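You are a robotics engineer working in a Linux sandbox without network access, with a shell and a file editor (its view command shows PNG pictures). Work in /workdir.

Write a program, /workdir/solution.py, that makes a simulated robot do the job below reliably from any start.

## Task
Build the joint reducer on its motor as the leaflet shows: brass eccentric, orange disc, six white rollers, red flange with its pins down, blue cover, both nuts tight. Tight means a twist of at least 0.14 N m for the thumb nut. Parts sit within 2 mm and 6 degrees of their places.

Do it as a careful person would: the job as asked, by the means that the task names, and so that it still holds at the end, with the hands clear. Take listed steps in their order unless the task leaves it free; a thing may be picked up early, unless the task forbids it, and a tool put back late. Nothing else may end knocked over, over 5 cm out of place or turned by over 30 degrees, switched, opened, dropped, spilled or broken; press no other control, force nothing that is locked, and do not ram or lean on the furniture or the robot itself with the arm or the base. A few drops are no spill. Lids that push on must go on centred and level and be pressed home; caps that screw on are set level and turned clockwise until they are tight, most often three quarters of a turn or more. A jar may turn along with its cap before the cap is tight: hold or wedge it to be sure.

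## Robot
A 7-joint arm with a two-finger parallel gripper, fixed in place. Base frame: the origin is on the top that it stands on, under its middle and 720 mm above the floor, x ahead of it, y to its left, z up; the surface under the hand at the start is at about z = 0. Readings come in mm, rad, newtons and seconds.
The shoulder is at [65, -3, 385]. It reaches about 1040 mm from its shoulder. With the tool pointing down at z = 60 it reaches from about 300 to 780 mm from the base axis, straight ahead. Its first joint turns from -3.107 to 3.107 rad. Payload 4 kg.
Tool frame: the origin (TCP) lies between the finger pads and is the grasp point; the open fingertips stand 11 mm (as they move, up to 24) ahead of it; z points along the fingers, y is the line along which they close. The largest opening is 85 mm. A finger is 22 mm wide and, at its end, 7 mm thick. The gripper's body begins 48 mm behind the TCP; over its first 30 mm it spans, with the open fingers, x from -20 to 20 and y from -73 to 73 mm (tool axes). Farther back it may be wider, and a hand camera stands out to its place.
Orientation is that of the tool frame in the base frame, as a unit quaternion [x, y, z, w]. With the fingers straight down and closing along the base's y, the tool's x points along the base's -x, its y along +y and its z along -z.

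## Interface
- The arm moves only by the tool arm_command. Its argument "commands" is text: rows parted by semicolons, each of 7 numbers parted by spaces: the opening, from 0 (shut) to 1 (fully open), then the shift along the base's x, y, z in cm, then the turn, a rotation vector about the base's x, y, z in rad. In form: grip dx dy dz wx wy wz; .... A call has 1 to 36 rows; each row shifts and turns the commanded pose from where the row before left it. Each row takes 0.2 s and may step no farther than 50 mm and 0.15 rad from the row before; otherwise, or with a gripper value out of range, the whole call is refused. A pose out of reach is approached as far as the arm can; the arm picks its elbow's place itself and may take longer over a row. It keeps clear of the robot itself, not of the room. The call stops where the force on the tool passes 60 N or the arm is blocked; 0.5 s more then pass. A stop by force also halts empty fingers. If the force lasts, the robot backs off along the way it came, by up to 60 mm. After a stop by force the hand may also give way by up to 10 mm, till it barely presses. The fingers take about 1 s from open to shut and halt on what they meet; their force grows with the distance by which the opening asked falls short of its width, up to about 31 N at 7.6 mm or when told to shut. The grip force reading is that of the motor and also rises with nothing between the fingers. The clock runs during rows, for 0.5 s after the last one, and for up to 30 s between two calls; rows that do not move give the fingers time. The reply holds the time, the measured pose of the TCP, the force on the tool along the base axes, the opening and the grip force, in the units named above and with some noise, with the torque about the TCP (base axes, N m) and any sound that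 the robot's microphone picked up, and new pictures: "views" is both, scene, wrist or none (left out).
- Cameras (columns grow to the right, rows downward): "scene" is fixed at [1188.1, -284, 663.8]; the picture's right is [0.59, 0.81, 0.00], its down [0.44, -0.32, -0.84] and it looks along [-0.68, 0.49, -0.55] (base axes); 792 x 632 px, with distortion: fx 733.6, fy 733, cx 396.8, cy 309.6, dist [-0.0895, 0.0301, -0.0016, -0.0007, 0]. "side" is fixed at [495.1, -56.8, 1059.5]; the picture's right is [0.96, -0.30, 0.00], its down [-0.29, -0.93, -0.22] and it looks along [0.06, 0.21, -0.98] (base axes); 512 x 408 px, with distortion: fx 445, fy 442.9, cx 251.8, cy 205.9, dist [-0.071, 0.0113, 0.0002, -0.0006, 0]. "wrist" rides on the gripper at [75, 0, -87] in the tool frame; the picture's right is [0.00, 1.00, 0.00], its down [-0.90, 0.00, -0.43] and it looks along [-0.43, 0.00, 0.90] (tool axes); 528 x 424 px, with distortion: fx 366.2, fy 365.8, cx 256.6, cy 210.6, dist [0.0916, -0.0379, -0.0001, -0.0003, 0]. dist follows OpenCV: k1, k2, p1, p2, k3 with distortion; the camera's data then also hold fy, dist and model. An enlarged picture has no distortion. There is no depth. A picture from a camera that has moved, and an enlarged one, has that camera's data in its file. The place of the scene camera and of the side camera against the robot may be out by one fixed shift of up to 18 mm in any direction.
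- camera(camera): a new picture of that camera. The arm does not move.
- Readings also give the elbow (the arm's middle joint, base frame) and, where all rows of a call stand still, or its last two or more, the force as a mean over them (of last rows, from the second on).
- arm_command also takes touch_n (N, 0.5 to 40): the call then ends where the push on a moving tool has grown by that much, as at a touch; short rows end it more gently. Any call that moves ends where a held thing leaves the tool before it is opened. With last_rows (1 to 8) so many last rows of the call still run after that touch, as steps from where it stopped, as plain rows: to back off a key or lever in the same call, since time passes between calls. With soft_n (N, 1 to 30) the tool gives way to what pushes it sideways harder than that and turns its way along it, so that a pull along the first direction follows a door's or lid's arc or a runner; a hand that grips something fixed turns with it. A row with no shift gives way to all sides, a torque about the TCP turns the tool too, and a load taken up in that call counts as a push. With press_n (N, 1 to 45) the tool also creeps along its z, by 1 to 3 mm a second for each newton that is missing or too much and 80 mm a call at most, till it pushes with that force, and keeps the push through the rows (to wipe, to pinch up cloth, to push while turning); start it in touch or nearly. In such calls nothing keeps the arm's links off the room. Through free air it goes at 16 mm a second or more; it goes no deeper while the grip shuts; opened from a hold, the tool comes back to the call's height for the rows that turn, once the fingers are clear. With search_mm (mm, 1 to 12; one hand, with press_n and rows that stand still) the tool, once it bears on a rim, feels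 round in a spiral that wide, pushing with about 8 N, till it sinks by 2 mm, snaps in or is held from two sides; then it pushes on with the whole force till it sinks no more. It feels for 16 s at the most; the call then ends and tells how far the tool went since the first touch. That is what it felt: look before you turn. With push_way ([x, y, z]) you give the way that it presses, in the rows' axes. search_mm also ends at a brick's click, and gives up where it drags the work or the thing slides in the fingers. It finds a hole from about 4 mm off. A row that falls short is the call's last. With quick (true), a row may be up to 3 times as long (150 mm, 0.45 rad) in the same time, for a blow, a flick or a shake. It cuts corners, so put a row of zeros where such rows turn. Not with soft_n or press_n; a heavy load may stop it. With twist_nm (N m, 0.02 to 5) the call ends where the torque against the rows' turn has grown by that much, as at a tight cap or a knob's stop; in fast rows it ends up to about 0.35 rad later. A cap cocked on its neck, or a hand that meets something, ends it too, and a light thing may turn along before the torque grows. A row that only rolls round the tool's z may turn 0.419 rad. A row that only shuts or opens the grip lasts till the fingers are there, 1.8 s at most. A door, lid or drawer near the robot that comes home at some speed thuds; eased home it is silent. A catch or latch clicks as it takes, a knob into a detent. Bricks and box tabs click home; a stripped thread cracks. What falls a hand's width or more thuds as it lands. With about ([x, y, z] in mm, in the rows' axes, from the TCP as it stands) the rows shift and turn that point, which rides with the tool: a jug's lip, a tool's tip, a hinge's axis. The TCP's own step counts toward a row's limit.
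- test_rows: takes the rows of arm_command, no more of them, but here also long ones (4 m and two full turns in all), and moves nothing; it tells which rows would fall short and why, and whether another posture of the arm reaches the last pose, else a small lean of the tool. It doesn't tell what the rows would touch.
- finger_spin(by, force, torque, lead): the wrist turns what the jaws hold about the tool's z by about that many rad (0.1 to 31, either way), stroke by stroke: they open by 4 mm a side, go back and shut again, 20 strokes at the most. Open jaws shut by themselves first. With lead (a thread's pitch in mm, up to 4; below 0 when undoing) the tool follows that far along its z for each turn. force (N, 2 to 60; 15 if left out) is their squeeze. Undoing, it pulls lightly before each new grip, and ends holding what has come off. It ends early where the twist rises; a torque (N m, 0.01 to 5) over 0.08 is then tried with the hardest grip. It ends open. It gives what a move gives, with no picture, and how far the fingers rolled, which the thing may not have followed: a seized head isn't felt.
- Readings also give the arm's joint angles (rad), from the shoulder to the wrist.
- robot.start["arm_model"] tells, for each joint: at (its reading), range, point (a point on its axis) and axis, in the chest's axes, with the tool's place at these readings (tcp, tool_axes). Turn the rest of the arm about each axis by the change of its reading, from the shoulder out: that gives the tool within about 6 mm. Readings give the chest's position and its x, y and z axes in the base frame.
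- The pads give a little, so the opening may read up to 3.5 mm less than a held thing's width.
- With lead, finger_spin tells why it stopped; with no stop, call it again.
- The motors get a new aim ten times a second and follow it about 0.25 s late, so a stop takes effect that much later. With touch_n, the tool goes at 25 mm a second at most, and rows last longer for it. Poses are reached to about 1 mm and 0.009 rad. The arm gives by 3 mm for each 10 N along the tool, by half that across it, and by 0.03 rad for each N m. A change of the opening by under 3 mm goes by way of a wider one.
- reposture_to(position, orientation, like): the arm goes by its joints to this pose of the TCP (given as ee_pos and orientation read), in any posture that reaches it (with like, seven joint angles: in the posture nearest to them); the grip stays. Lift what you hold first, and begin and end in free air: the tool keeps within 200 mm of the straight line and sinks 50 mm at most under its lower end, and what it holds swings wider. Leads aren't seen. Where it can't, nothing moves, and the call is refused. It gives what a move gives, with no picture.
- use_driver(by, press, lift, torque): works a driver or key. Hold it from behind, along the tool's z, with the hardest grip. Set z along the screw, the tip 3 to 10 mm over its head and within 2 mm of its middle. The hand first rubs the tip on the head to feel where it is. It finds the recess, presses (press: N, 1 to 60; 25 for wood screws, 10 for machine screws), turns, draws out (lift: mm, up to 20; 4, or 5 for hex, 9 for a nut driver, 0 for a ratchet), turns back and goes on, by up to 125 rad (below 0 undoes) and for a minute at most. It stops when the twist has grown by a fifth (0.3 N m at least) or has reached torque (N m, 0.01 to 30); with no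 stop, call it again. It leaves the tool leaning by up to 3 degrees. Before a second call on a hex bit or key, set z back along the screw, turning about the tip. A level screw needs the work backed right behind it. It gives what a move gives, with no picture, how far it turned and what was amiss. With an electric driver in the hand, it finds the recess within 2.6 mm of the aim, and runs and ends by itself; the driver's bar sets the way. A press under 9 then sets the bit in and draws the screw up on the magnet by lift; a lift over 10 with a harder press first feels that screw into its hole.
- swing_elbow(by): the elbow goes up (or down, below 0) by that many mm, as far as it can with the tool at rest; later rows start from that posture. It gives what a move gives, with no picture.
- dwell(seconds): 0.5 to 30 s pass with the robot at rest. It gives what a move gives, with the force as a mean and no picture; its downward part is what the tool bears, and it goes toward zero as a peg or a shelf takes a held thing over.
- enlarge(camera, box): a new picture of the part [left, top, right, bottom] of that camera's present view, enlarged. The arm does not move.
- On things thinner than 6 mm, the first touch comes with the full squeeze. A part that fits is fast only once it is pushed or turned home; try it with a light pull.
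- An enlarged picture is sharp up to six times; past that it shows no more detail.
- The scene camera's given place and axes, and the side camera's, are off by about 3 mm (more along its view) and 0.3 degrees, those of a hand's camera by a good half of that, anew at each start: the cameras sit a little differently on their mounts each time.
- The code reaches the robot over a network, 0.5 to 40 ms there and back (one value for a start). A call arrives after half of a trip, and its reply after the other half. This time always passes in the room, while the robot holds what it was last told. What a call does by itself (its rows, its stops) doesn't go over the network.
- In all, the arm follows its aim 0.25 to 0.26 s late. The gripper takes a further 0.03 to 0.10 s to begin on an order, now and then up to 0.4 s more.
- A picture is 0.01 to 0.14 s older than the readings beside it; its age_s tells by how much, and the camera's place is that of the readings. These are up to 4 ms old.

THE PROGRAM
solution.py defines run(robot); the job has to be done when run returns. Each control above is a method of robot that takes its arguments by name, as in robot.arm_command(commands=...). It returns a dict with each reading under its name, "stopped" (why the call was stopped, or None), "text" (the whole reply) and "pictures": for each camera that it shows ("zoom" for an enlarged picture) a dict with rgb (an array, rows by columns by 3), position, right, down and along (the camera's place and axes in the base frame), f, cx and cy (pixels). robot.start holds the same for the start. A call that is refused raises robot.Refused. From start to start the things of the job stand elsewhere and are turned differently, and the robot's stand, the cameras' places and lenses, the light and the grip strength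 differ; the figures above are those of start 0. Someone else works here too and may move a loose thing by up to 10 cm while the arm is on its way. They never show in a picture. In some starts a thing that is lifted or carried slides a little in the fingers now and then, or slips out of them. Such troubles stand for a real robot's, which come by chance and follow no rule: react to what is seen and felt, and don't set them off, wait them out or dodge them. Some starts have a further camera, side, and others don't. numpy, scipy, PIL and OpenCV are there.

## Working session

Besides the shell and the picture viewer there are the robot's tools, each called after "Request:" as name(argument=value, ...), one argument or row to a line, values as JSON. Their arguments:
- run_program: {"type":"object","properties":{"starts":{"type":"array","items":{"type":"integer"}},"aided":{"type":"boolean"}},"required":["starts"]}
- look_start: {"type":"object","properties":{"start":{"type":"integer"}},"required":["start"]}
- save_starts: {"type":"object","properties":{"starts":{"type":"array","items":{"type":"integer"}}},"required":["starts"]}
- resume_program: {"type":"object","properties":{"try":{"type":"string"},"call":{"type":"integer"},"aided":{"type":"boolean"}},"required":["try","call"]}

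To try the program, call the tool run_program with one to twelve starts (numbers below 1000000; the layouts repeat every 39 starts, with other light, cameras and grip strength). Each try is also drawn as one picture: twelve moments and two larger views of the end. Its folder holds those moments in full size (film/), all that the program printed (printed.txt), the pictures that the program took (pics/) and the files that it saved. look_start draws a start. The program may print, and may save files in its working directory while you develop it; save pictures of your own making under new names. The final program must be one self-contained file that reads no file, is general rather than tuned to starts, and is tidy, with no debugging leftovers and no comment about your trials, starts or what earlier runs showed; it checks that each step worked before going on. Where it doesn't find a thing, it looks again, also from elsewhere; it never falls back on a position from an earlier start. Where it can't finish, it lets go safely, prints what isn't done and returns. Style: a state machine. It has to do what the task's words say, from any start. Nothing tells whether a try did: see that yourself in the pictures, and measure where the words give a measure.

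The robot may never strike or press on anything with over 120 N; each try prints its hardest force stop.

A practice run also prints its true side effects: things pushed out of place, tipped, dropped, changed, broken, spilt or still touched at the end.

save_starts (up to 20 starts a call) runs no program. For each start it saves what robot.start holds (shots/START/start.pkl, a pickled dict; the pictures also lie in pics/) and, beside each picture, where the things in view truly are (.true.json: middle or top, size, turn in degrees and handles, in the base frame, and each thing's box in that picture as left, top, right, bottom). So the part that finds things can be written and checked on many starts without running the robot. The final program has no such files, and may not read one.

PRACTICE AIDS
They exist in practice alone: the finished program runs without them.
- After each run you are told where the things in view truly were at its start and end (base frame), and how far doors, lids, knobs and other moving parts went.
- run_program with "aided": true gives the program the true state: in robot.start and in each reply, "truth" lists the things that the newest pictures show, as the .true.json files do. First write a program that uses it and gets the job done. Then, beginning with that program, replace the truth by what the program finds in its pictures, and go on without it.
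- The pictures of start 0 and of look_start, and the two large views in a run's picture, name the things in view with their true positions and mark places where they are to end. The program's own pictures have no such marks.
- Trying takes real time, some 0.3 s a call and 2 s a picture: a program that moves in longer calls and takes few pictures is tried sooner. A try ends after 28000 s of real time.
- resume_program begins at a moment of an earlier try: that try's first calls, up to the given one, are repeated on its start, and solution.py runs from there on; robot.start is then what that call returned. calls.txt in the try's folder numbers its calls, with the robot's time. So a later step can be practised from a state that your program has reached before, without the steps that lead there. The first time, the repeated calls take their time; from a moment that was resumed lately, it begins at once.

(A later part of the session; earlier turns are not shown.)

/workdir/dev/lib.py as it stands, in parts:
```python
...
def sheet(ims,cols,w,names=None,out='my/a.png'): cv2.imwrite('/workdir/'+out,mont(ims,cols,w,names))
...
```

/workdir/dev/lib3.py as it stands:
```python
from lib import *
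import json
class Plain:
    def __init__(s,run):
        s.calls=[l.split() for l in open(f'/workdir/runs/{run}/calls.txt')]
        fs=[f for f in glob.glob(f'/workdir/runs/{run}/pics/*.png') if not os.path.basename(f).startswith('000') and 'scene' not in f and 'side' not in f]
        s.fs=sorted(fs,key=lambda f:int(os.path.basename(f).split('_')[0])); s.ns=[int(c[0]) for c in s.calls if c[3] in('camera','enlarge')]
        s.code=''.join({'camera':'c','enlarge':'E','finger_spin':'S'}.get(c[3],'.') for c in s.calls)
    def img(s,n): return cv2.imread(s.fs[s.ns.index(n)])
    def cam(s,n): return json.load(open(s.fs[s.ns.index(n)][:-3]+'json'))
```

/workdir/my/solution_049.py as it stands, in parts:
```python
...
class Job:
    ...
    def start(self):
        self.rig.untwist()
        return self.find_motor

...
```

View /workdir/my/a.png

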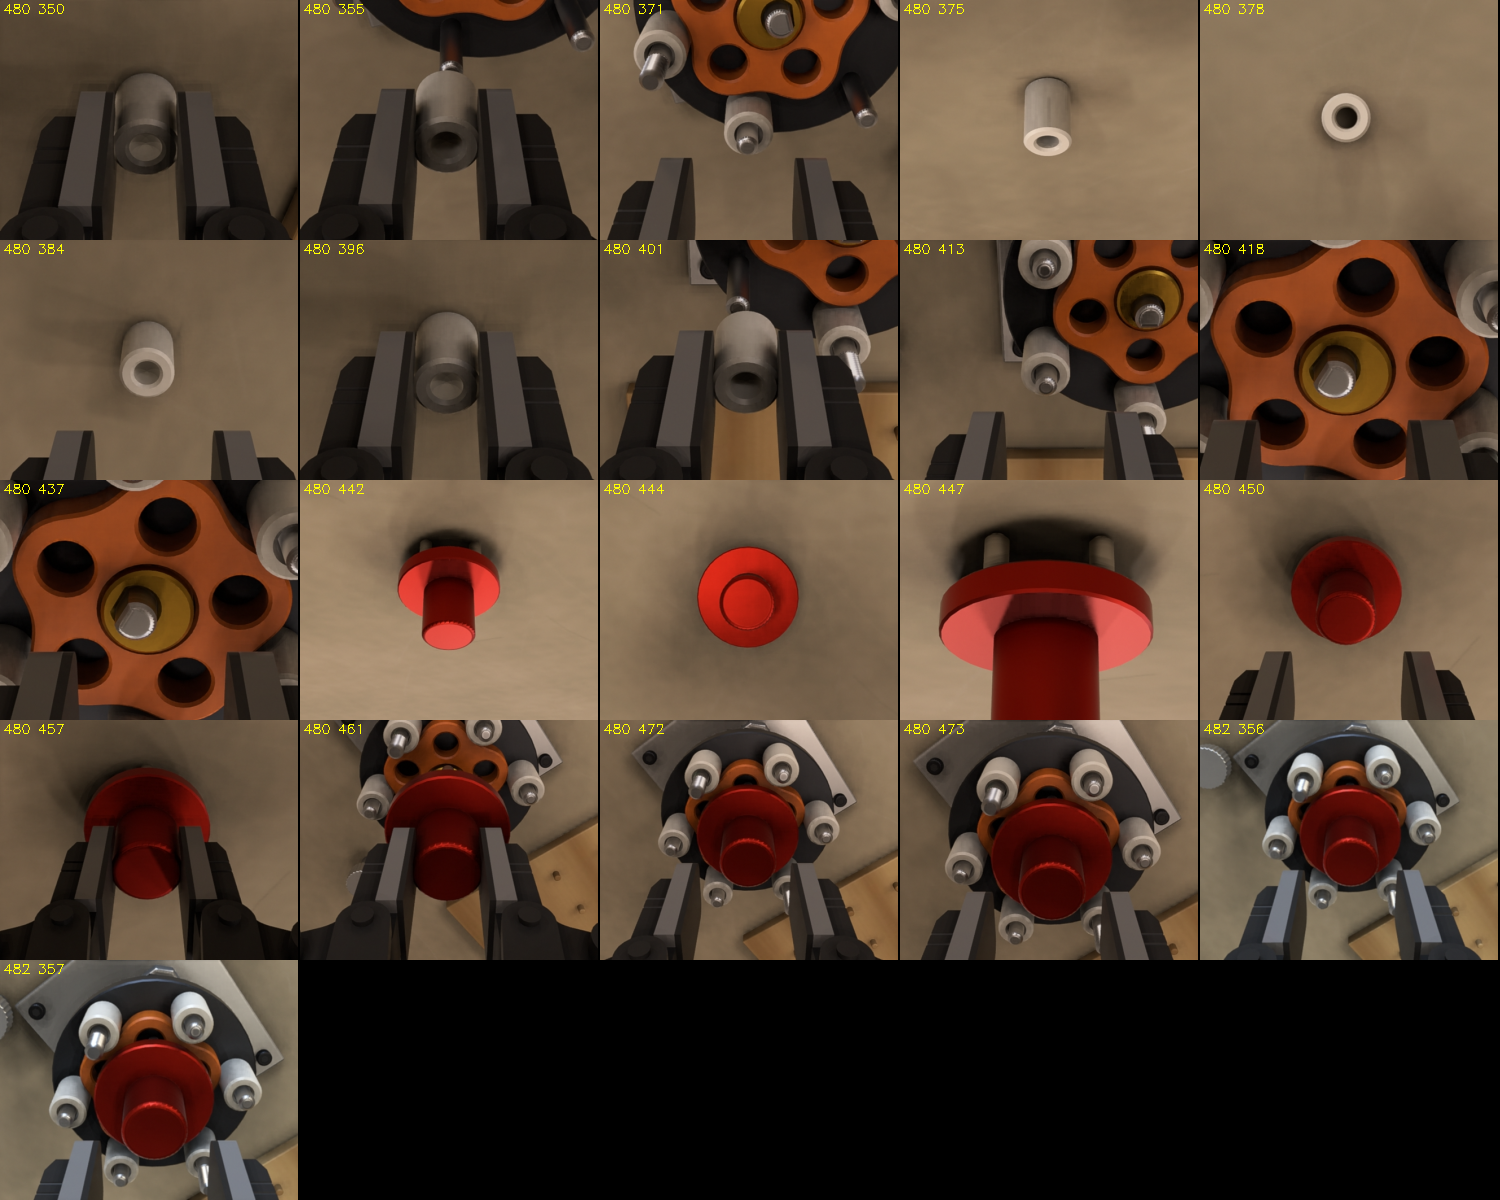

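Request:
run_program(
  starts=[488,489,490,491,492,493,494,495],
)

```text
start 488: the program ran to its end; ended at 1110 s after 581 calls; force stops 0; side effects: none; picture: runs/050_start488/film.png
truly, at the start (base frame, mm): brass eccentric middle [640.0, -184.0, 6.0], turned -117.0 degrees; lobed disc middle [493.0, -164.0, 22.0], turned -6.0 degrees; ring roller middle [392.0, 41.0, 10.0], turned -139.0 degrees; ring roller middle [435.0, 123.0, 10.0], turned 150.0 degrees; ring roller middle [205.0, 140.0, 10.0], turned -30.0 degrees; ring roller middle [315.0, -173.0, 10.0], turned 37.0 degrees; ring roller middle [241.0, -152.0, 10.0], turned 11.0 degrees; ring roller middle [555.0, 19.0, 10.0], turned 37.0 degrees; output flange middle [472.0, 37.0, 20.0], turned -176.0 degrees; reducer cover middle [697.0, -246.0, 9.0], turned 131.0 degrees; thumb nut middle [353.0, 234.0, 13.0], turned -125.0 degrees; thumb nut middle [146.0, 132.0, 13.0], turned -100.0 degrees; disc holder middle [483.0, -194.0, 11.0], turned -21.0 degrees
truly, at the end (base frame, mm): brass eccentric middle [412.0, -52.0, 78.0], turned -47.0 degrees; lobed disc middle [411.0, -50.0, 77.0], turned -45.0 degrees; ring roller middle [387.0, -26.0, 82.0], turned -34.0 degrees; ring roller middle [419.0, -18.0, 82.0], turned 142.0 degrees; ring roller middle [442.0, -41.0, 82.0], turned -16.0 degrees; ring roller middle [378.0, -58.0, 82.0], turned 113.0 degrees; ring roller middle [402.0, -82.0, 82.0], turned -108.0 degrees; ring roller middle [433.0, -73.0, 82.0], turned -11.0 degrees; output flange middle [410.0, -50.0, 95.0], turned 100.0 degrees; reducer cover middle [410.0, -50.0, 101.0], turned 75.0 degrees; thumb nut middle [387.0, -26.0, 111.0], turned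 -10.0 degrees; thumb nut middle [433.0, -73.0, 111.0], turned -96.0 degrees; disc holder middle [483.0, -194.0, 11.0], turned -21.0 degrees; reducer leaflet middle [591.0, 221.0, 133.0], turned -45.0 degrees; peg holder middle [301.0, 74.0, 8.0], turned -45.0 degrees
The reducer is built.

start 489: the program ran to its end; ended at 990 s after 485 calls; force stops 0; side effects: none; picture: runs/050_start489/film.png
truly, at the start (base frame, mm): brass eccentric middle [539.0, 110.0, 6.0], turned 33.0 degrees; lobed disc middle [643.0, 260.0, 22.0], turned 1.0 degrees; ring roller middle [212.0, 230.0, 10.0], turned 66.0 degrees; ring roller middle [417.0, 310.0, 10.0], turned 144.0 degrees; ring roller middle [382.0, 103.0, 10.0], turned -44.0 degrees; ring roller middle [455.0, 315.0, 10.0], turned -164.0 degrees; ring roller middle [348.0, 36.0, 10.0], turned 170.0 degrees; ring roller middle [457.0, 282.0, 10.0], turned -177.0 degrees; output flange middle [527.0, 310.0, 20.0], turned 101.0 degrees; reducer cover middle [760.0, 380.0, 9.0], turned -61.0 degrees; thumb nut middle [457.0, 359.0, 13.0], turned 16.0 degrees; thumb nut middle [604.0, 353.0, 13.0], turned 124.0 degrees; reducer leaflet middle [453.0, 506.0, 133.0], turned -5.0 degrees; mainboard leaflet middle [-55.0, 529.0, 133.0], turned 0.0 degrees; plug-in relay middle [95.0, 260.0, 17.0], turned 6.0 degrees; peg holder middle [310.0, 215.0, 8.0], turned 0.0 degrees
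truly, at the end (base frame, mm): brass eccentric middle [477.0, 205.0, 78.0], turned 1.0 degrees; lobed disc middle [477.0, 203.0, 77.0], turned 72.0 degrees; ring roller middle [458.0, 234.0, 82.0], turned -23.0 degrees; ring roller middle [508.0, 205.0, 82.0], turned 35.0 degrees; ring roller middle [459.0, 176.0, 82.0], turned -164.0 degrees; ring roller middle [492.0, 177.0, 82.0], turned 109.0 degrees; ring roller middle [491.0, 234.0, 82.0], turned 50.0 degrees; ring roller middle [442.0, 205.0, 82.0], turned 3.0 degrees; output flange middle [475.0, 206.0, 95.0], turned 0.0 degrees; reducer cover middle [475.0, 205.0, 101.0], turned -179.0 degrees; thumb nut middle [442.0, 205.0, 111.0], turned -24.0 degrees; thumb nut middle [508.0, 205.0, 111.0], turned 75.0 degrees; disc holder middle [637.0, 229.0, 11.0], turned -14.0 degrees; peg holder middle [310.0, 215.0, 8.0], turned 0.0 degrees; reducer leaflet middle [453.0, 506.0, 133.0], turned -5.0 degrees
The reducer is built.

start 490: the program ran to its end; ended at 1125 s after 567 calls; force stops 0; side effects: none; picture: runs/050_start490/film.png
truly, at the start (base frame, mm): brass eccentric middle [578.0, 79.0, 6.0], turned 147.0 degrees; lobed disc middle [856.0, 281.0, 22.0], turned 18.0 degrees; ring roller middle [771.0, 184.0, 10.0], turned -69.0 degrees; ring roller middle [632.0, 324.0, 10.0], turned -122.0 degrees; ring roller middle [805.0, 62.0, 10.0], turned -32.0 degrees; ring roller middle [544.0, 269.0, 10.0], turned 51.0 degrees; ring roller middle [384.0, 237.0, 10.0], turned 173.0 degrees; ring roller middle [787.0, 236.0, 10.0], turned 58.0 degrees; output flange middle [696.0, 49.0, 20.0], turned -50.0 degrees; reducer cover middle [714.0, 336.0, 9.0], turned 172.0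 degrees; thumb nut middle [587.0, 282.0, 13.0], turned 75.0 degrees; thumb nut middle [583.0, 347.0, 13.0], turned 122.0 degrees; peg holder middle [496.0, 137.0, 8.0], turned -15.0 degrees
truly, at the end (base frame, mm): brass eccentric middle [678.0, 205.0, 78.0], turned 2.0 degrees; lobed disc middle [676.0, 206.0, 77.0], turned 0.0 degrees; ring roller middle [658.0, 176.0, 82.0], turned 155.0 degrees; ring roller middle [708.0, 205.0, 82.0], turned -113.0 degrees; ring roller middle [691.0, 234.0, 82.0], turned -136.0 degrees; ring roller middle [642.0, 205.0, 82.0], turned -69.0 degrees; ring roller middle [658.0, 234.0, 82.0], turned 174.0 degrees; ring roller middle [692.0, 177.0, 82.0], turned -121.0 degrees; output flange middle [675.0, 205.0, 95.0], turned -144.0 degrees; reducer cover middle [675.0, 205.0, 101.0], turned 120.0 degrees; thumb nut middle [642.0, 205.0, 111.0], turned 49.0 degrees; thumb nut middle [708.0, 205.0, 111.0], turned 98.0 degrees; peg holder middle [496.0, 137.0, 8.0], turned -15.0 degrees; disc holder middle [859.0, 250.0, 11.0], turned 3.0 degrees; reducer leaflet middle [687.0, 510.0, 133.0], turned 2.0 degrees
The reducer is built.

start 491: the program ran to its end; ended at 1173 s after 585 calls; force stops 0; side effects: none; picture: runs/050_start491/film.png
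truly, at the start (base frame, mm): brass eccentric middle [790.0, 302.0, 6.0], turned 151.0 degrees; lobed disc middle [699.0, 323.0, 22.0], turned 12.0 degrees; ring roller middle [612.0, 297.0, 10.0], turned 79.0 degrees; ring roller middle [413.0, 371.0, 10.0], turned 27.0 degrees; ring roller middle [487.0, 396.0, 10.0], turned 166.0 degrees; ring roller middle [524.0, 396.0, 10.0], turned -57.0 degrees; ring roller middle [293.0, 375.0, 10.0], turned 85.0 degrees; ring roller middle [516.0, 327.0, 7.0], turned 7.0 degrees; output flange middle [727.0, 403.0, 20.0], turned -91.0 degrees; reducer cover middle [645.0, 115.0, 9.0], turned 136.0 degrees; thumb nut middle [324.0, 446.0, 13.0], turned 118.0 degrees; thumb nut middle [333.0, 148.0, 13.0], turned -163.0 degrees
truly, at the end (base frame, mm): brass eccentric middle [527.0, 255.0, 78.0], turned 0.0 degrees; lobed disc middle [525.0, 255.0, 77.0], turned 0.0 degrees; ring roller middle [492.0, 255.0, 82.0], turned -25.0 degrees; ring roller middle [558.0, 255.0, 82.0], turned -77.0 degrees; ring roller middle [542.0, 226.0, 82.0], turned 108.0 degrees; ring roller middle [508.0, 226.0, 82.0], turned -166.0 degrees; ring roller middle [542.0, 284.0, 82.0], turned -19.0 degrees; ring roller middle [508.0, 284.0, 82.0], turned 154.0 degrees; output flange middle [525.0, 256.0, 95.0], turned 148.0 degrees; reducer cover middle [525.0, 255.0, 101.0], turned 119.0 degrees; thumb nut middle [558.0, 255.0, 111.0], turned 75.0 degrees; thumb nut middle [492.0, 255.0, 111.0], turned 135.0 degrees; disc holder middle [699.0, 292.0, 11.0], turned -3.0 degrees; peg holder middle [360.0, 265.0, 8.0], turned 0.0 degrees; reducer leaflet middle [591.0, 560.0, 133.0], turned -1.0 degrees
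The reducer is built.

start 492: the program ran to its end; ended at 1277 s after 664 calls; force stops 0; side effects: none; picture: runs/050_start492/film.png
truly, at the start (base frame, mm): brass eccentric middle [512.0, -272.0, 6.0], turned -99.0 degrees; lobed disc middle [642.0, -281.0, 22.0], turned -47.0 degrees; ring roller middle [395.0, -279.0, 10.0], turned 101.0 degrees; ring roller middle [406.0, -48.0, 19.0], turned 93.0 degrees; ring roller middle [570.0, -91.0, 10.0], turned 0.0 degrees; ring roller middle [298.0, -212.0, 10.0], turned -88.0 degrees; ring roller middle [548.0, -378.0, 10.0], turned 11.0 degrees; ring roller middle [612.0, -118.0, 10.0], turned -52.0 degrees; output flange middle [655.0, -162.0, 20.0], turned 11.0 degrees; reducer cover middle [752.0, -365.0, 9.0], turned -45.0 degrees; thumb nut middle [551.0, -30.0, 13.0], turned -167.0 degrees; thumb nut middle [213.0, -94.0, 13.0], turned 92.0 degrees
truly, at the end (base frame, mm): brass eccentric middle [483.0, -193.0, 78.0], turned -42.0 degrees; lobed disc middle [481.0, -193.0, 77.0], turned 25.0 degrees; ring roller middle [457.0, -168.0, 82.0], turned -35.0 degrees; ring roller middle [489.0, -159.0, 82.0], turned 110.0 degrees; ring roller middle [472.0, -223.0, 82.0], turned -91.0 degrees; ring roller middle [449.0, -200.0, 82.0], turned 93.0 degrees; ring roller middle [513.0, -182.0, 82.0], turned -153.0 degrees; ring roller middle [504.0, -214.0, 82.0], turned -82.0 degrees; output flange middle [481.0, -191.0, 95.0], turned -119.0 degrees; reducer cover middle [481.0, -191.0, 101.0], turned -45.0 degrees; thumb nut middle [457.0, -168.0, 111.0], turned 124.0 degrees; thumb nut middle [504.0, -214.0, 111.0], turned 7.0 degrees; disc holder middle [615.0, -298.0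, 11.0], turned -62.0 degrees; peg holder middle [371.0, -67.0, 8.0], turned -45.0 degrees; reducer leaflet middle [687.0, 32.0, 133.0], turned -43.0 degrees
The reducer is built.

start 493: the program ran to its end; ended at 1022 s after 510 calls; force stops 0; side effects: none; picture: runs/050_start493/film.png
truly, at the start (base frame, mm): brass eccentric middle [417.0, 148.0, 9.0], turned 4.0 degrees; lobed disc middle [741.0, 339.0, 22.0], turned 21.0 degrees; ring roller middle [595.0, 391.0, 10.0], turned 67.0 degrees; ring roller middle [281.0, 132.0, 10.0], turned 65.0 degrees; ring roller middle [656.0, 349.0, 10.0], turned -160.0 degrees; ring roller middle [410.0, 259.0, 19.0], turned -172.0 degrees; ring roller middle [427.0, 106.0, 10.0], turned 113.0 degrees; ring roller middle [283.0, 344.0, 10.0], turned -75.0 degrees; output flange middle [768.0, 95.0, 20.0], turned -96.0 degrees; reducer cover middle [928.0, 406.0, 9.0], turned 124.0 degrees; thumb nut middle [626.0, 244.0, 21.0], turned -180.0 degrees; thumb nut middle [545.0, 151.0, 13.0], turned 27.0 degrees; peg holder middle [421.0, 234.0, 8.0], turned 4.0 degrees; power connector middle [245.0, 240.0, 11.0], turned -5.0 degrees
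truly, at the end (base frame, mm): brass eccentric middle [578.0, 255.0, 78.0], turned 0.0 degrees; lobed disc middle [576.0, 256.0, 77.0], turned 0.0 degrees; ring roller middle [592.0, 226.0, 82.0], turned 22.0 degrees; ring roller middle [558.0, 226.0, 82.0], turned 95.0 degrees; ring roller middle [542.0, 255.0, 82.0], turned 69.0 degrees; ring roller middle [608.0, 255.0, 82.0], turned 22.0 degrees; ring roller middle [591.0, 284.0, 82.0], turned 15.0 degrees; output flange middle [575.0, 256.0, 95.0], turned 144.0 degrees; reducer cover middle [575.0, 256.0, 101.0], turned -180.0 degrees; thumb nut middle [608.0, 255.0, 111.0], turned 137.0 degrees; thumb nut middle [542.0, 255.0, 111.0], turned -38.0 degrees; disc holder middle [746.0, 308.0, 11.0], turned 6.0 degrees; peg holder middle [421.0, 235.0, 8.0], turned 3.0 degrees; reducer leaflet middle [586.0, 565.0, 133.0], turned -3.0 degrees
The reducer is built.

start 494: the program ran to its end; ended at 1019 s after 501 calls; force stops 0; side effects: none; picture: runs/050_start494/film.png
truly, at the start (base frame, mm): brass eccentric middle [825.0, 235.0, 12.0], turned 24.0 degrees; lobed disc middle [665.0, 307.0, 22.0], turned 16.0 degrees; ring roller middle [541.0, 379.0, 10.0], turned -51.0 degrees; ring roller middle [219.0, 316.0, 10.0], turned -178.0 degrees; ring roller middle [589.0, 159.0, 10.0], turned 13.0 degrees; ring roller middle [392.0, 371.0, 10.0], turned 50.0 degrees; ring roller middle [398.0, 414.0, 10.0], turned 78.0 degrees; ring roller middle [623.0, 399.0, 10.0], turned -123.0 degrees; output flange middle [707.0, 133.0, 20.0], turned -4.0 degrees; reducer cover middle [823.0, 270.0, 9.0], turned 21.0 degrees; thumb nut middle [505.0, 133.0, 13.0], turned -31.0 degrees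; thumb nut middle [471.0, 404.0, 13.0], turned -166.0 degrees; peg holder middle [360.0, 265.0, 8.0], turned 0.0 degrees; power connector middle [195.0, 240.0, 11.0], turned -5.0 degrees; reducer leaflet middle [506.0, 555.0, 133.0], turned -5.0 degrees; plug-in relay middle [145.0, 310.0, 17.0], turned 6.0 degrees
truly, at the end (base frame, mm): brass eccentric middle [528.0, 255.0, 78.0], turned 2.0 degrees; lobed disc middle [527.0, 254.0, 77.0], turned 71.0 degrees; ring roller middle [492.0, 255.0, 82.0], turned -41.0 degrees; ring roller middle [508.0, 283.0, 82.0], turned -87.0 degrees; ring roller middle [508.0, 227.0, 82.0], turned 73.0 degrees; ring roller middle [541.0, 284.0, 82.0], turned -54.0 degrees; ring roller middle [558.0, 255.0, 82.0], turned -12.0 degrees; ring roller middle [541.0, 226.0, 82.0], turned 162.0 degrees; output flange middle [525.0, 255.0, 95.0], turned -142.0 degrees; reducer cover middle [525.0, 256.0, 101.0], turned 60.0 degrees; thumb nut middle [492.0, 255.0, 111.0], turned -81.0 degrees; thumb nut middle [558.0, 255.0, 111.0], turned 170.0 degrees; disc holder middle [667.0, 275.0, 11.0], turned 1.0 degrees; peg holder middle [360.0, 265.0, 8.0], turned 0.0 degrees; reducer leaflet middle [506.0, 555.0, 133.0], turned -5.0 degrees
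The reducer is built.

start 495: the program ran to its end; ended at 1379 s after 721 calls; force stops 0; side effects: none; picture: runs/050_start495/film.png
truly, at the start (base frame, mm): brass eccentric middle [431.0, 206.0, 6.0], turned -175.0 degrees; lobed disc middle [332.0, -117.0, 22.0], turned -110.0 degrees; ring roller middle [477.0, -1.0, 10.0], turned -39.0 degrees; ring roller middle [585.0, 173.0, 10.0], turned -106.0 degrees; ring roller middle [529.0, -11.0, 10.0], turned -118.0 degrees; ring roller middle [407.0, 56.0, 18.0], turned 10.0 degrees; ring roller middle [354.0, 148.0, 10.0], turned -53.0 degrees; ring roller middle [250.0, 242.0, 10.0], turned -148.0 degrees; output flange middle [158.0, -136.0, 20.0], turned 112.0 degrees; reducer cover middle [216.0, -240.0, 9.0], turned -43.0 degrees; thumb nut middle [248.0, 113.0, 13.0], turned 73.0 degrees; thumb nut middle [634.0, 103.0, 13.0], turned -144.0 degrees; reducer leaflet middle [549.0, -195.0, 133.0], turned -133.0 degrees; disc holder middle [305.0, -100.0, 11.0], turned -125.0 degrees
truly, at the end (base frame, mm): brass eccentric middle [373.0, 12.0, 78.0], turned -135.0 degrees; lobed disc middle [374.0, 14.0, 77.0], turned -137.0 degrees; ring roller middle [343.0, 23.0, 82.0], turned 22.0 degrees; ring roller middle [383.0, -18.0, 82.0], turned -15.0 degrees; ring roller middle [352.0, -9.0, 82.0], turned -122.0 degrees; ring roller middle [398.0, 38.0, 82.0], turned 41.0 degrees; ring roller middle [367.0, 46.0, 82.0], turned -24.0 degrees; ring roller middle [406.0, 5.0, 82.0], turned 109.0 degrees; output flange middle [375.0, 14.0, 95.0], turned -63.0 degrees; reducer cover middle [375.0, 14.0, 101.0], turned -134.0 degrees; thumb nut middle [398.0, 37.0, 111.0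], turned -55.0 degrees; thumb nut middle [351.0, -9.0, 111.0], turned 75.0 degrees; reducer leaflet middle [549.0, -195.0, 133.0], turned -133.0 degrees; peg holder middle [499.0, 124.0, 8.0], turned -135.0 degrees; disc holder middle [305.0, -100.0, 11.0], turned -125.0 degrees; power connector middle [598.0, 258.0, 11.0], turned -140.0 degrees
The reducer is built.
```

```bash
cd /workdir && cd dev && export OMP_NUM_THREADS=1 OPENBLAS_NUM_THREADS=1 && python3 -c "
from lib3 import *
import re
ims=[];lab=[]
for s in range(480,496):
    p=Plain('%s_start%d'%('049' if s<488 else '050',s))
    if s>=488: print(s,p.code)
    first=p.code.find('Ec..E')
    last=-100
    for m in re.finditer('EEE',p.code):
        i=m.start()
        if i>first and i-last>12:
            ks=[k for k in range(i) if p.code[k] in 'Ec'][-3:]
            for k in ks:
                n=int(p.calls[k][0]); ims.append(p.img(n)); lab.append('%d %d'%(s,n))
        if i>first: last=i
p=Plain('050_start493')
i=p.code.rfind('.EE.')
for k in (i+1,i+2):
    n=int(p.calls[k][0]); ims.append(p.img(n)); lab.append('493 flange %d'%n)
print(len(ims))
sheet(ims,6,250,lab)
"
```

```text
488 ...cE.EE.EE.EE.EEE.EEE.EEE.EEE.EEE.EEE.E.Ec..E......E..E........E..E.Ec..E.....E..E......E..E.Ec..E......E...E.......E.Ec..E....E..E......E..E.Ec..E....E..E..........E.Ec..E......E..E.....E..E.Ec..E.....E..E..........E.Ec..E...E..E......E..E.Ec..E.....E..E.........E..E.E.EEE.E.Ec..E....E..E.......E.Ec..E......E..E........E..E.E.E.E.E.E.EEE..EEE.EEE.EEE.EEE.EEE.EEE..E.Ec..E...E..E.........E..E........E...........E..E.Ec.E..E.....E..E......EE..E.Ec..E......E..E........E..E.Ec..E....E..E.....SSS.E..EEE.EEE.EEE.EEE.EEE.EEE.EEE.E.Ec..E......E..E........E.Ec..E......E..E....SSS.E.
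489 ...cE.EE.EE.EE.EEE.EEE.EEE.EEE.EEE.EEE..EEE.E.Ec..E......E..E.......E..E.Ec..E......E..E.....E..E.Ec..E....E..E........E..E.Ec..E......E..E..........E.Ec..E......E..E........E..E.Ec..E......E..E........E...E.Ec..E......E..E......E..E.Ec..E......E..E..........E.Ec..E......E..E........E..E.Ec..E.....E..E.........E.Ec..E......E..E........E..E..E.Ec.E..E.....E..E.....EE....Ec...E.....E..E.........E.Ec..E......E..E......E....E.Ec..E......E..E.....SSS.E....E.Ec..E......E..E.......SSS.E.
490 ...cE.EE.EE.EE.EEE.EEE.EEE.EEE.EEE.EEE.EEE.E.Ec..E....E..E.....E..Ec..E....E..E........E.Ec..E....E..E.......E..E.Ec..E....E..E......E..E.Ec..E...E..E..........E.Ec..E......E..E........E..E.Ec..E......E..E.........E.Ec..E.....E..E.....E..E.Ec..E......E..E........E..E.Ec..E...E..E.......E.Ec..E...E..E.........E..E.Ec..E....E..E........E..E..........E........E............E............E...........E....E..Ec.E...E........E....E...............EE....E.Ec...E............E....E.............E.Ec..E...E..E.........E..E.Ec..E.....E..E.....SSS.E..E.Ec..E.....E..E....SSS.E.
491 ...cEE.cE.EE.EE.EE.EEE.EEE.EEE.EEE.EEE.EEE.EEE.Ec..E......E..E.........E.Ec..E......E..E.........E..E.Ec..E.....E..E..........E....E..Ec....E..........E....E................E....E..Ec....E............E....E........E..E.Ec..E......E..E.....E..E.Ec..E......E..E......E..E.Ec..E...E..E......E..E.Ec..E..E.Ec..E..E.E.E.Ec..E.....E..E..........E.Ec..E...E..E.E........E..E...........E..E.Ec.E..E......E...E..........E.Ec.E..E......E..E......EE...........E..E.Ec..E......E..E.......E...E.Ec..E......E....EEE.E.Ec..E......E..E...SSS.E..E.Ec..E......E..E..EEE.E.E.E.Ec..E......E..E......SSS.E.
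492 ....cEE..cEE..cE.EE.EE.EE.EEE.EEE.EEE.EEE..EEE.EEE.EEE..E.Ec..E......E....EEE.E.Ec..E......E..E..........E.Ec..E......E..E.......E.Ec..E......E..E.E.......E..E.Ec..E.....E..E.......E..E.Ec..E......E..E.....E..E.Ec..E.....E..E.........E.Ec..E.....E..E........E..E.Ec..E......E..E........E...E.Ec..E......E..E........E....E.Ec..E......E...E..........E.Ec..E...E..E..EEE.E.Ec..E......E..E........E..E.Ec..E....E..E..........E.Ec..E......E...E.......E.Ec..E.....E...E.E.........E..E..........E....E.Ec.E..E......E..E........EE..E.Ec..E.....E.....EEE.E.Ec..E...E...E..E..........E.E.......E..E.Ec..E......E..E....SSS.E..E.Ec..E.....E..E..........E.Ec..E...E..E...SSS.E.
493 ...cEE.cE.EE.EE.EE.EEE.EEE.EEE.EEE.EEE.EEE.EEE.E.Ec..E......E...E.......E.Ec..E......E..E........E...E.Ec..E...E..E.........E.Ec..E....E..E.....E..E.Ec..E....E..E........E...E.Ec..E......E..E......E..E.Ec..E......E..E.....E..E.Ec..E....E..E......E..E.Ec..E.....E..E........E..E.Ec..E......E..E..........E.Ec..E......E..E.........E..E........E...E.Ec.E..E......E..E.........EE..Ec...E....E..E..........E.Ec..E......E..E........E..E.Ec..E......E..E....SSS.E..E.Ec..E......E..E..........E.Ec..E...E..E......SSS.E.
494 ...cEE.cE.EE.EE.EE.EEE.EEE.EEE.EEE.EEE.EEE.EEE.Ec..E.....E..E........E.Ec..E.....E..E........E..E.Ec..E......E..E.......E..E.Ec..E..E.E.EEE.E.Ec..E...E..E.....E..E.Ec..E...E..E........E..E.Ec..E...E..E......E....E.Ec...E...E.Ec..E.......E..E......E..E.Ec..E......E...E...........E...E..Ec....E...E..E..........E.Ec..E......E...E........E..E...........E..E.Ec.E..E....E..E........EE............E..Ec..E......E..E.......E.Ec..E....E..E........E..E.Ec..E....E..E.......SSS.E..E.Ec..E.....E..E......SSS.E.
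495 ...cEE.EE.EE.EE.EEE.EEE.EEE.EEE.EEE.EEE.E.Ec..E......E..E.....E..E.Ec..E.....E..E........E.Ec..E...E..E.......E..E..Ec....E..........E..E..........E.Ec..E....E..E.......E..E.Ec..E...E..E.......E.Ec..E....E..E.....E..E.Ec..E......E..E......E..E.Ec..E....E....EEE.E.Ec..E....E..E........E..E.Ec..E.....E..E......E..E.Ec..E.....E..E........E.Ec..E...E..E..EEE.E.Ec..E...E..E........E..E.........E..E.Ec.E..E...E..E.......E.Ec.E..E.....E....EEE.E.Ec..E....E.Ec..E.....E.Ec..........EEE.E.Ec..E.....E..E..........E.Ec..E....E.Ec..E......E....EEE.E.Ec..E....E..E.......E.Ec.E..E......E..E......EE..E.Ec..E......E..E........E.Ec..E...E..E.....E..E.Ec..E......E..E.........E.Ec..E...E..E......SSS.E..E.Ec..E......E..E......SSS.E.
62
```

View /workdir/my/a.png

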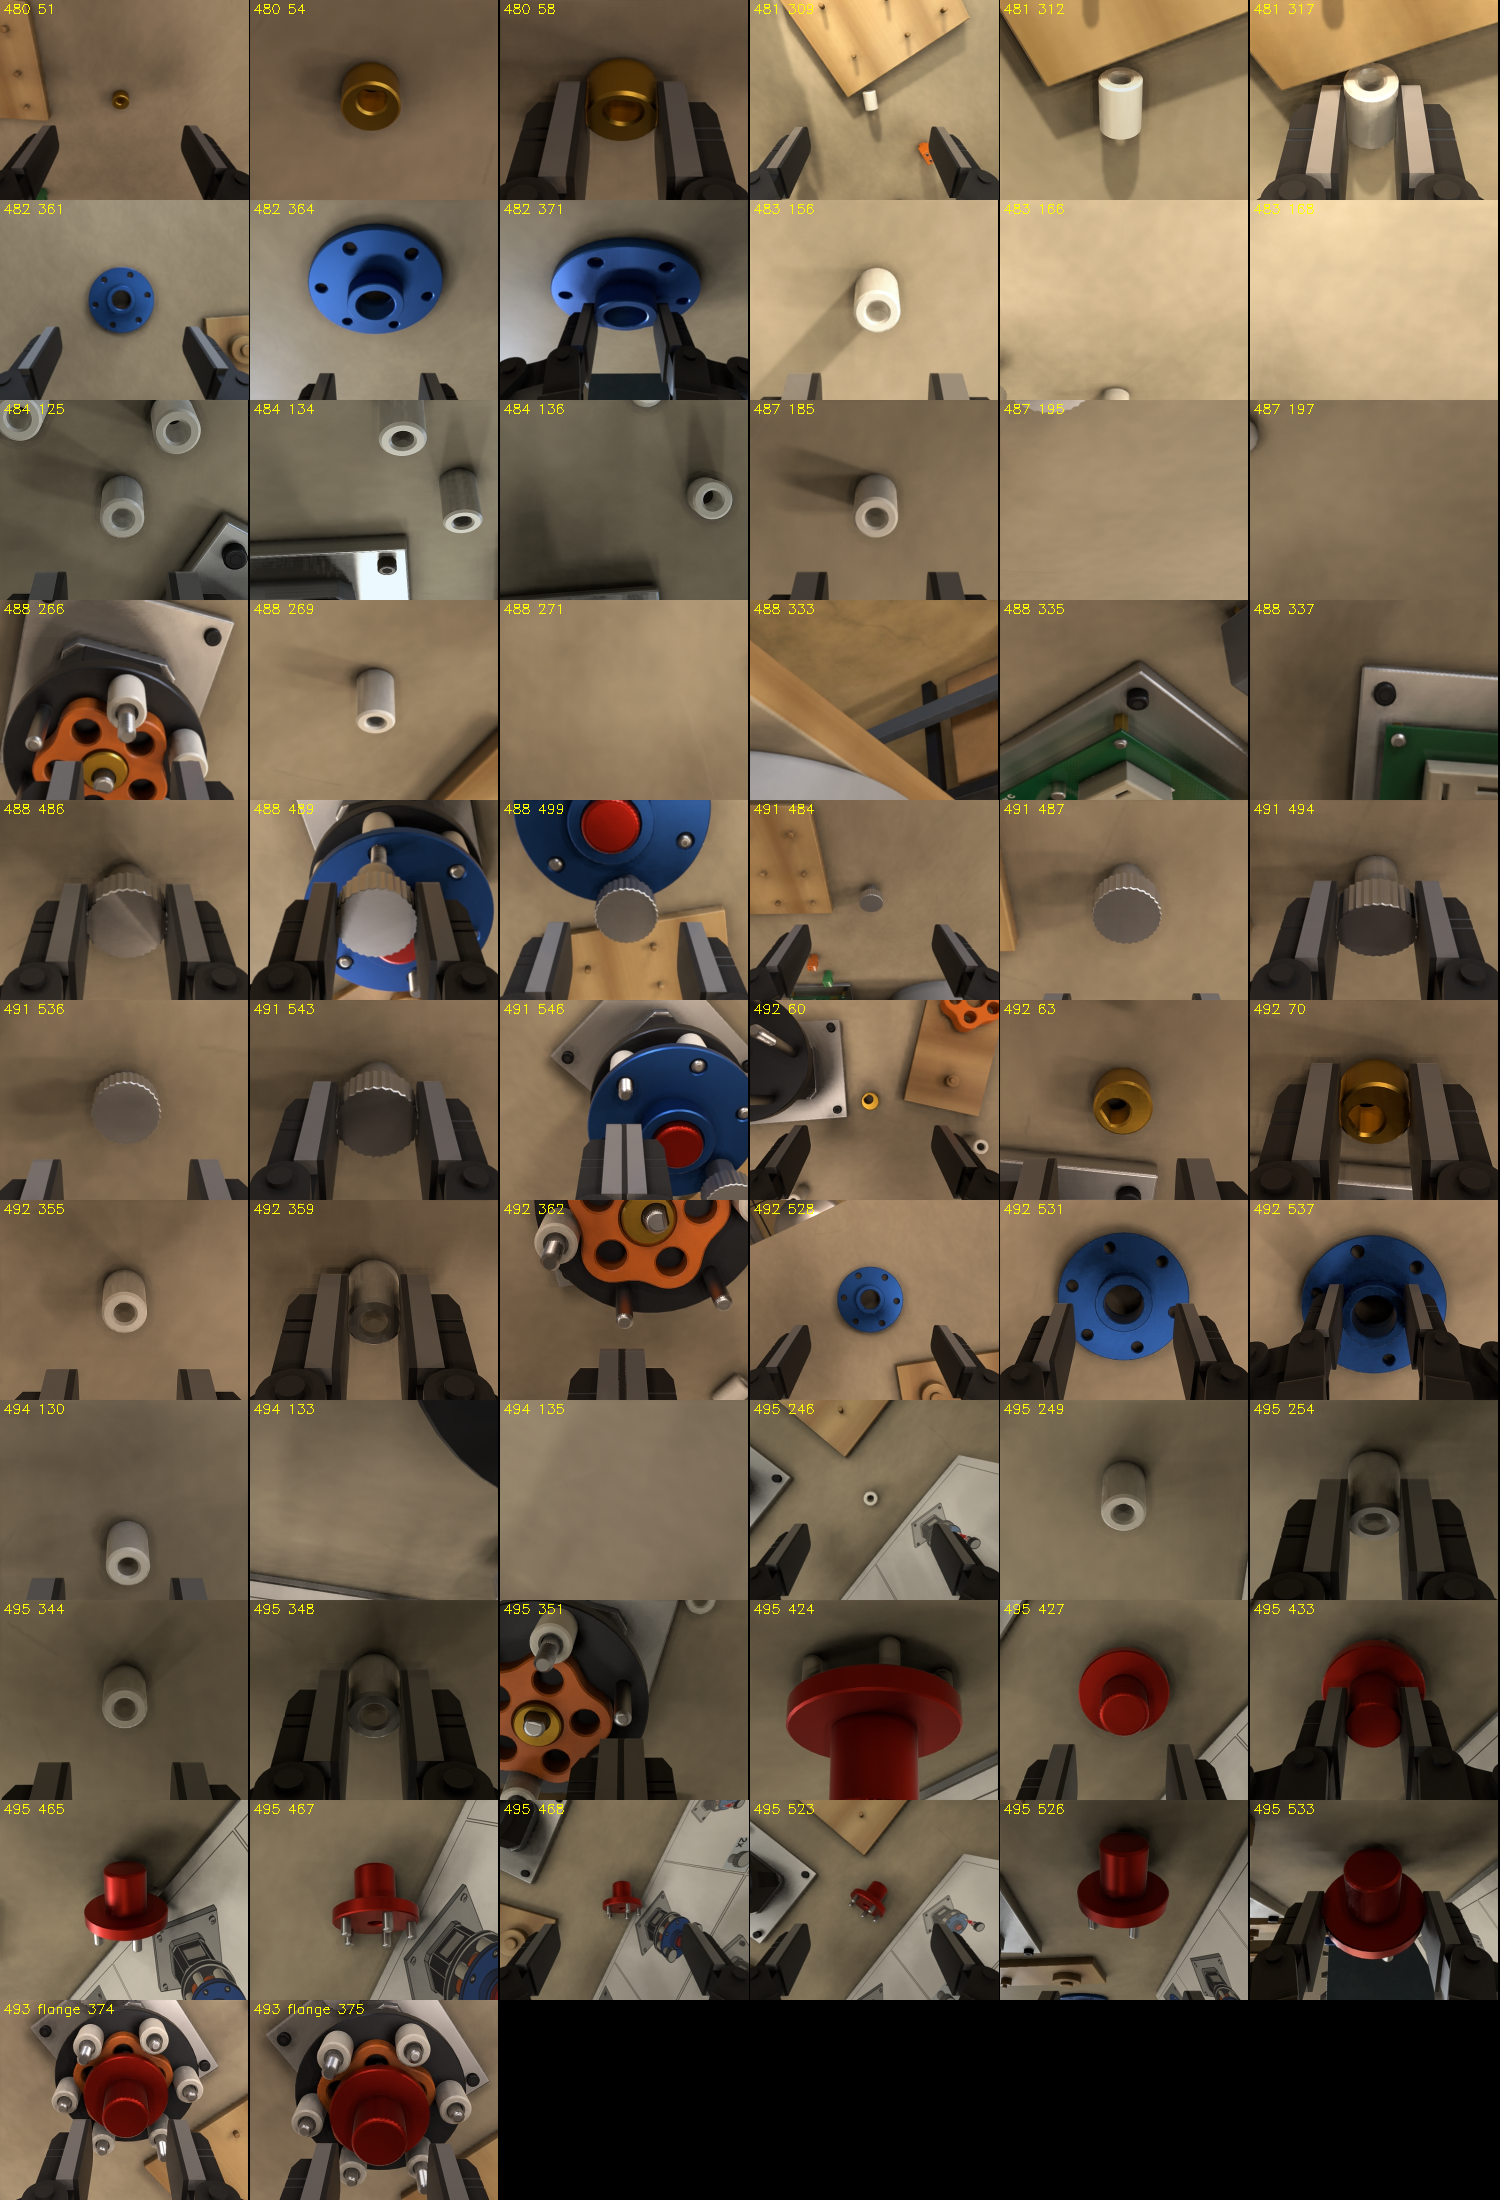

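```bash
cd /workdir && cmp solution.py my/solution_049.py && echo same && sed -n 1,30p solution.py && echo ... && grep -n "print(" solution.py; grep -n -i -E "trial|\bstart [0-9]|earlier run|todo|fixme|xxx|hack|aided|truth|imread|np\.load|\bopen\(" solution.py; python3 - <<'E'
import ast,re,collections
src=open('solution.py').read(); t=ast.parse(src)
words=collections.Counter(re.findall(r'[A-Za-z_]\w*',src))
names=[n.name for n in ast.walk(t) if isinstance(n,(ast.FunctionDef,ast.ClassDef))]
for n in t.body:
    if isinstance(n,ast.Assign):
        names+=[x.id for tt in n.targets for x in ast.walk(tt) if isinstance(x,ast.Name)]
    if isinstance(n,(ast.Import,ast.ImportFrom)): names+=[(a.asname or a.name) for a in n.names]
print('unused:',[n for n in names if words[n]<2 and not n.startswith('__')])
print('longest line',max(map(len,src.splitlines())))
E
tail -45 solution.py; grep -n -B2 -A22 "finger_spin" solution.py | head -70
```

```text
same
"""Builds the joint reducer on its motor: eccentric, disc, six rollers, flange, cover, two thumb nuts.

Lengths are in mm and angles in rad, in the robot's base frame unless said otherwise.
"""
from contextlib import suppress
from dataclasses import dataclass, field, replace
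from functools import cached_property, lru_cache
from itertools import cycle, islice, product

import cv2
import numpy as np
from scipy import ndimage, optimize
from scipy.spatial.transform import Rotation

TAU = 2 * np.pi
UP = np.array([0.0, 0.0, 1.0])


class Trouble(Exception):
    """A step did not work out; the state machine decides what to do about it."""


class NoWay(Trouble):
    """The hand cannot be brought to a pose."""


class Dropped(Trouble):
    """The part has left the fingers."""


...
1926:    print("Not done: " + ", ".join(undone) if undone else "The reducer is built.")
unused: []
longest line 142
    def after(self, trouble):
        """The state that follows a trouble."""
        self.setbacks += 1
        self.dropped = isinstance(trouble, Dropped)
        if self.dropped:
            self.lost = Thing(self.rig.held.shape, self.arm.pose @ self.rig.held.pose)
            self.rig.held, self.arm.load_width = None, 0.0
        beyond = self.setbacks - MOST_SETBACKS
        return self.recover if beyond <= 0 else self.give_up if beyond <= 5 else None

    def recover(self):
        if self.dropped and apart(self.lost.pose.p, self.seat.p) < 5:
            self.lost = None
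            return self.verify
        self.back_out()
        if self.motor is None:
            return self.find_motor
        if self.rig.held:
            return self.carry if self.for_seat and self.misfits % 2 else self.set_down
        return self.choose if self.lost is None else self.search

    def give_up(self):
        self.setbacks = max(self.setbacks, MOST_SETBACKS + 1)
        self.back_out()
        if self.rig.held:
            self.set_down()
        return self.park

    def park(self):
        self.rig.travel(self.rig.neutral(Pose(at_height(self.arm.pose.p, 350))))
        return None


def run(robot):
    job = Job(robot)
    state = job.start
    while state:
        try:
            state = state()
        except (Trouble, robot.Refused) as trouble:
            state = job.after(trouble)
    undone = [step.shape.name for step in STEPS[job.done:]]
    if job.trims and abs(job.twist) > ECCENTRIC_LIMIT:
        undone.append("setting the eccentric square to the shaft's flat")
    print("Not done: " + ", ".join(undone) if undone else "The reducer is built.")
266-        """Turns what the fingers hold, stroke by stroke, and lets go; returns why it stopped, or None."""
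267-        self.load_width = 0.0
268:        reply = self.note(self.robot.finger_spin(**options))
269-        self.aim, self.lags, self.opening = self.pose, [], self.width
270-        return reply["stopped"]
271-
272-    def twisted(self):
273-        """Whether the elbow or the wrist has swung out of the usual posture."""
274-        return self.joints[5] < -0.5 or np.any(abs(self.joints[[2, 4, 6]]) > (1.3, 2.0, 2.9))
275-
276-    def reposture(self, pose):
277-        like = [self.bearing(pose.p), 0.8, 0.0, 1.5, 0.0, 0.8, 0.0]
278-        self.note(self.robot.reposture_to(position=pose.p.tolist(), like=like,
279-                                          orientation=Rotation.from_matrix(pose.R).as_quat().tolist()))
280-        self.aim, self.lags = self.pose, []
281-
282-
283-# ---------------------------------------------------------------- shapes
284-
285-SKIN = 0.05
286-CHANCE = 0.25
287-
288-
289-def slab(starts, runs, low, high):
290-    """The shares of the runs at which they enter and leave the span from low to high."""
```

View /workdir/runs/050_start495/film.png

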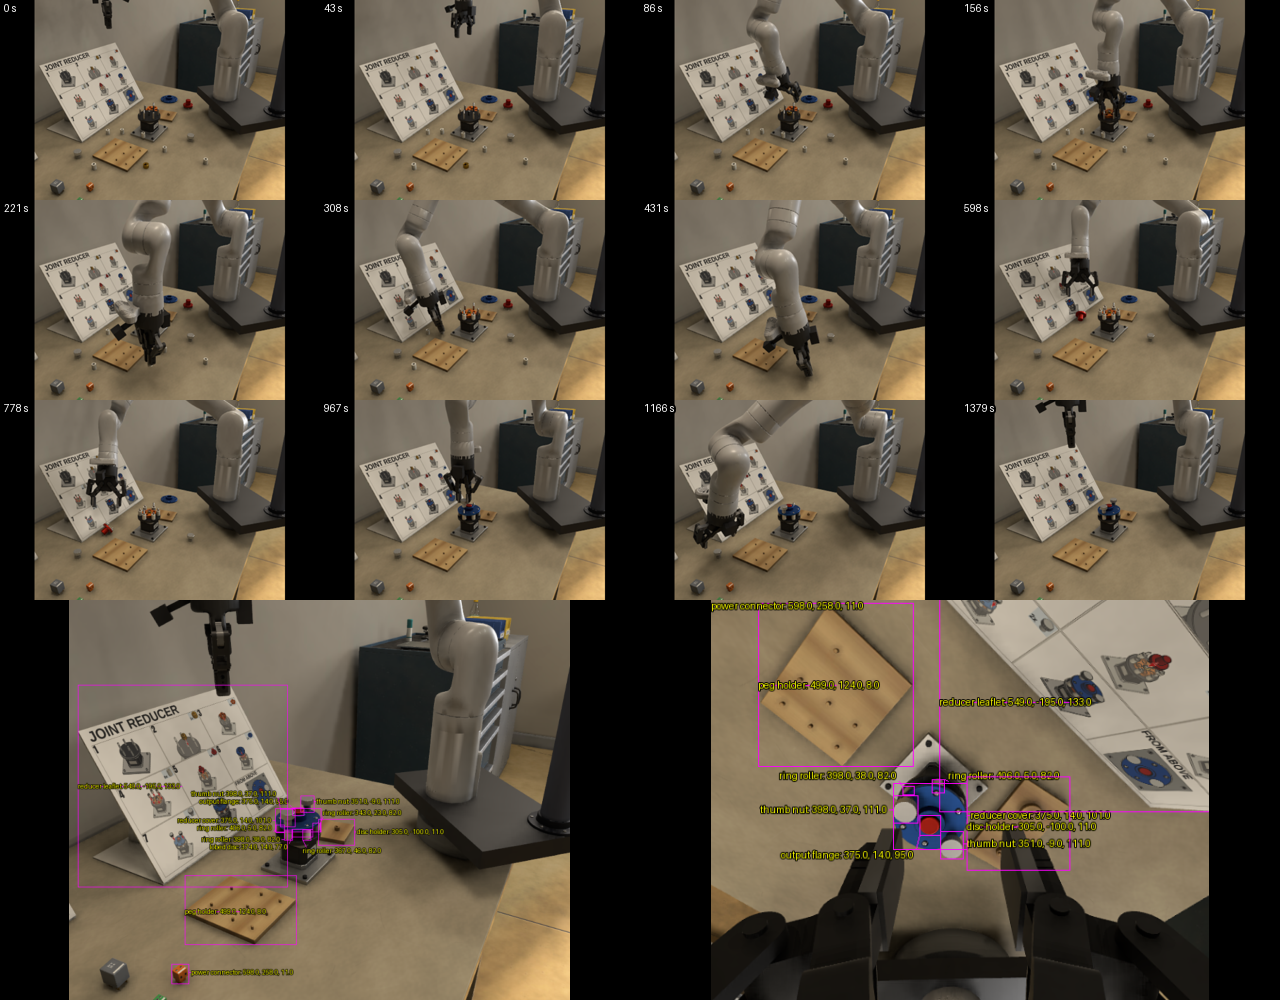

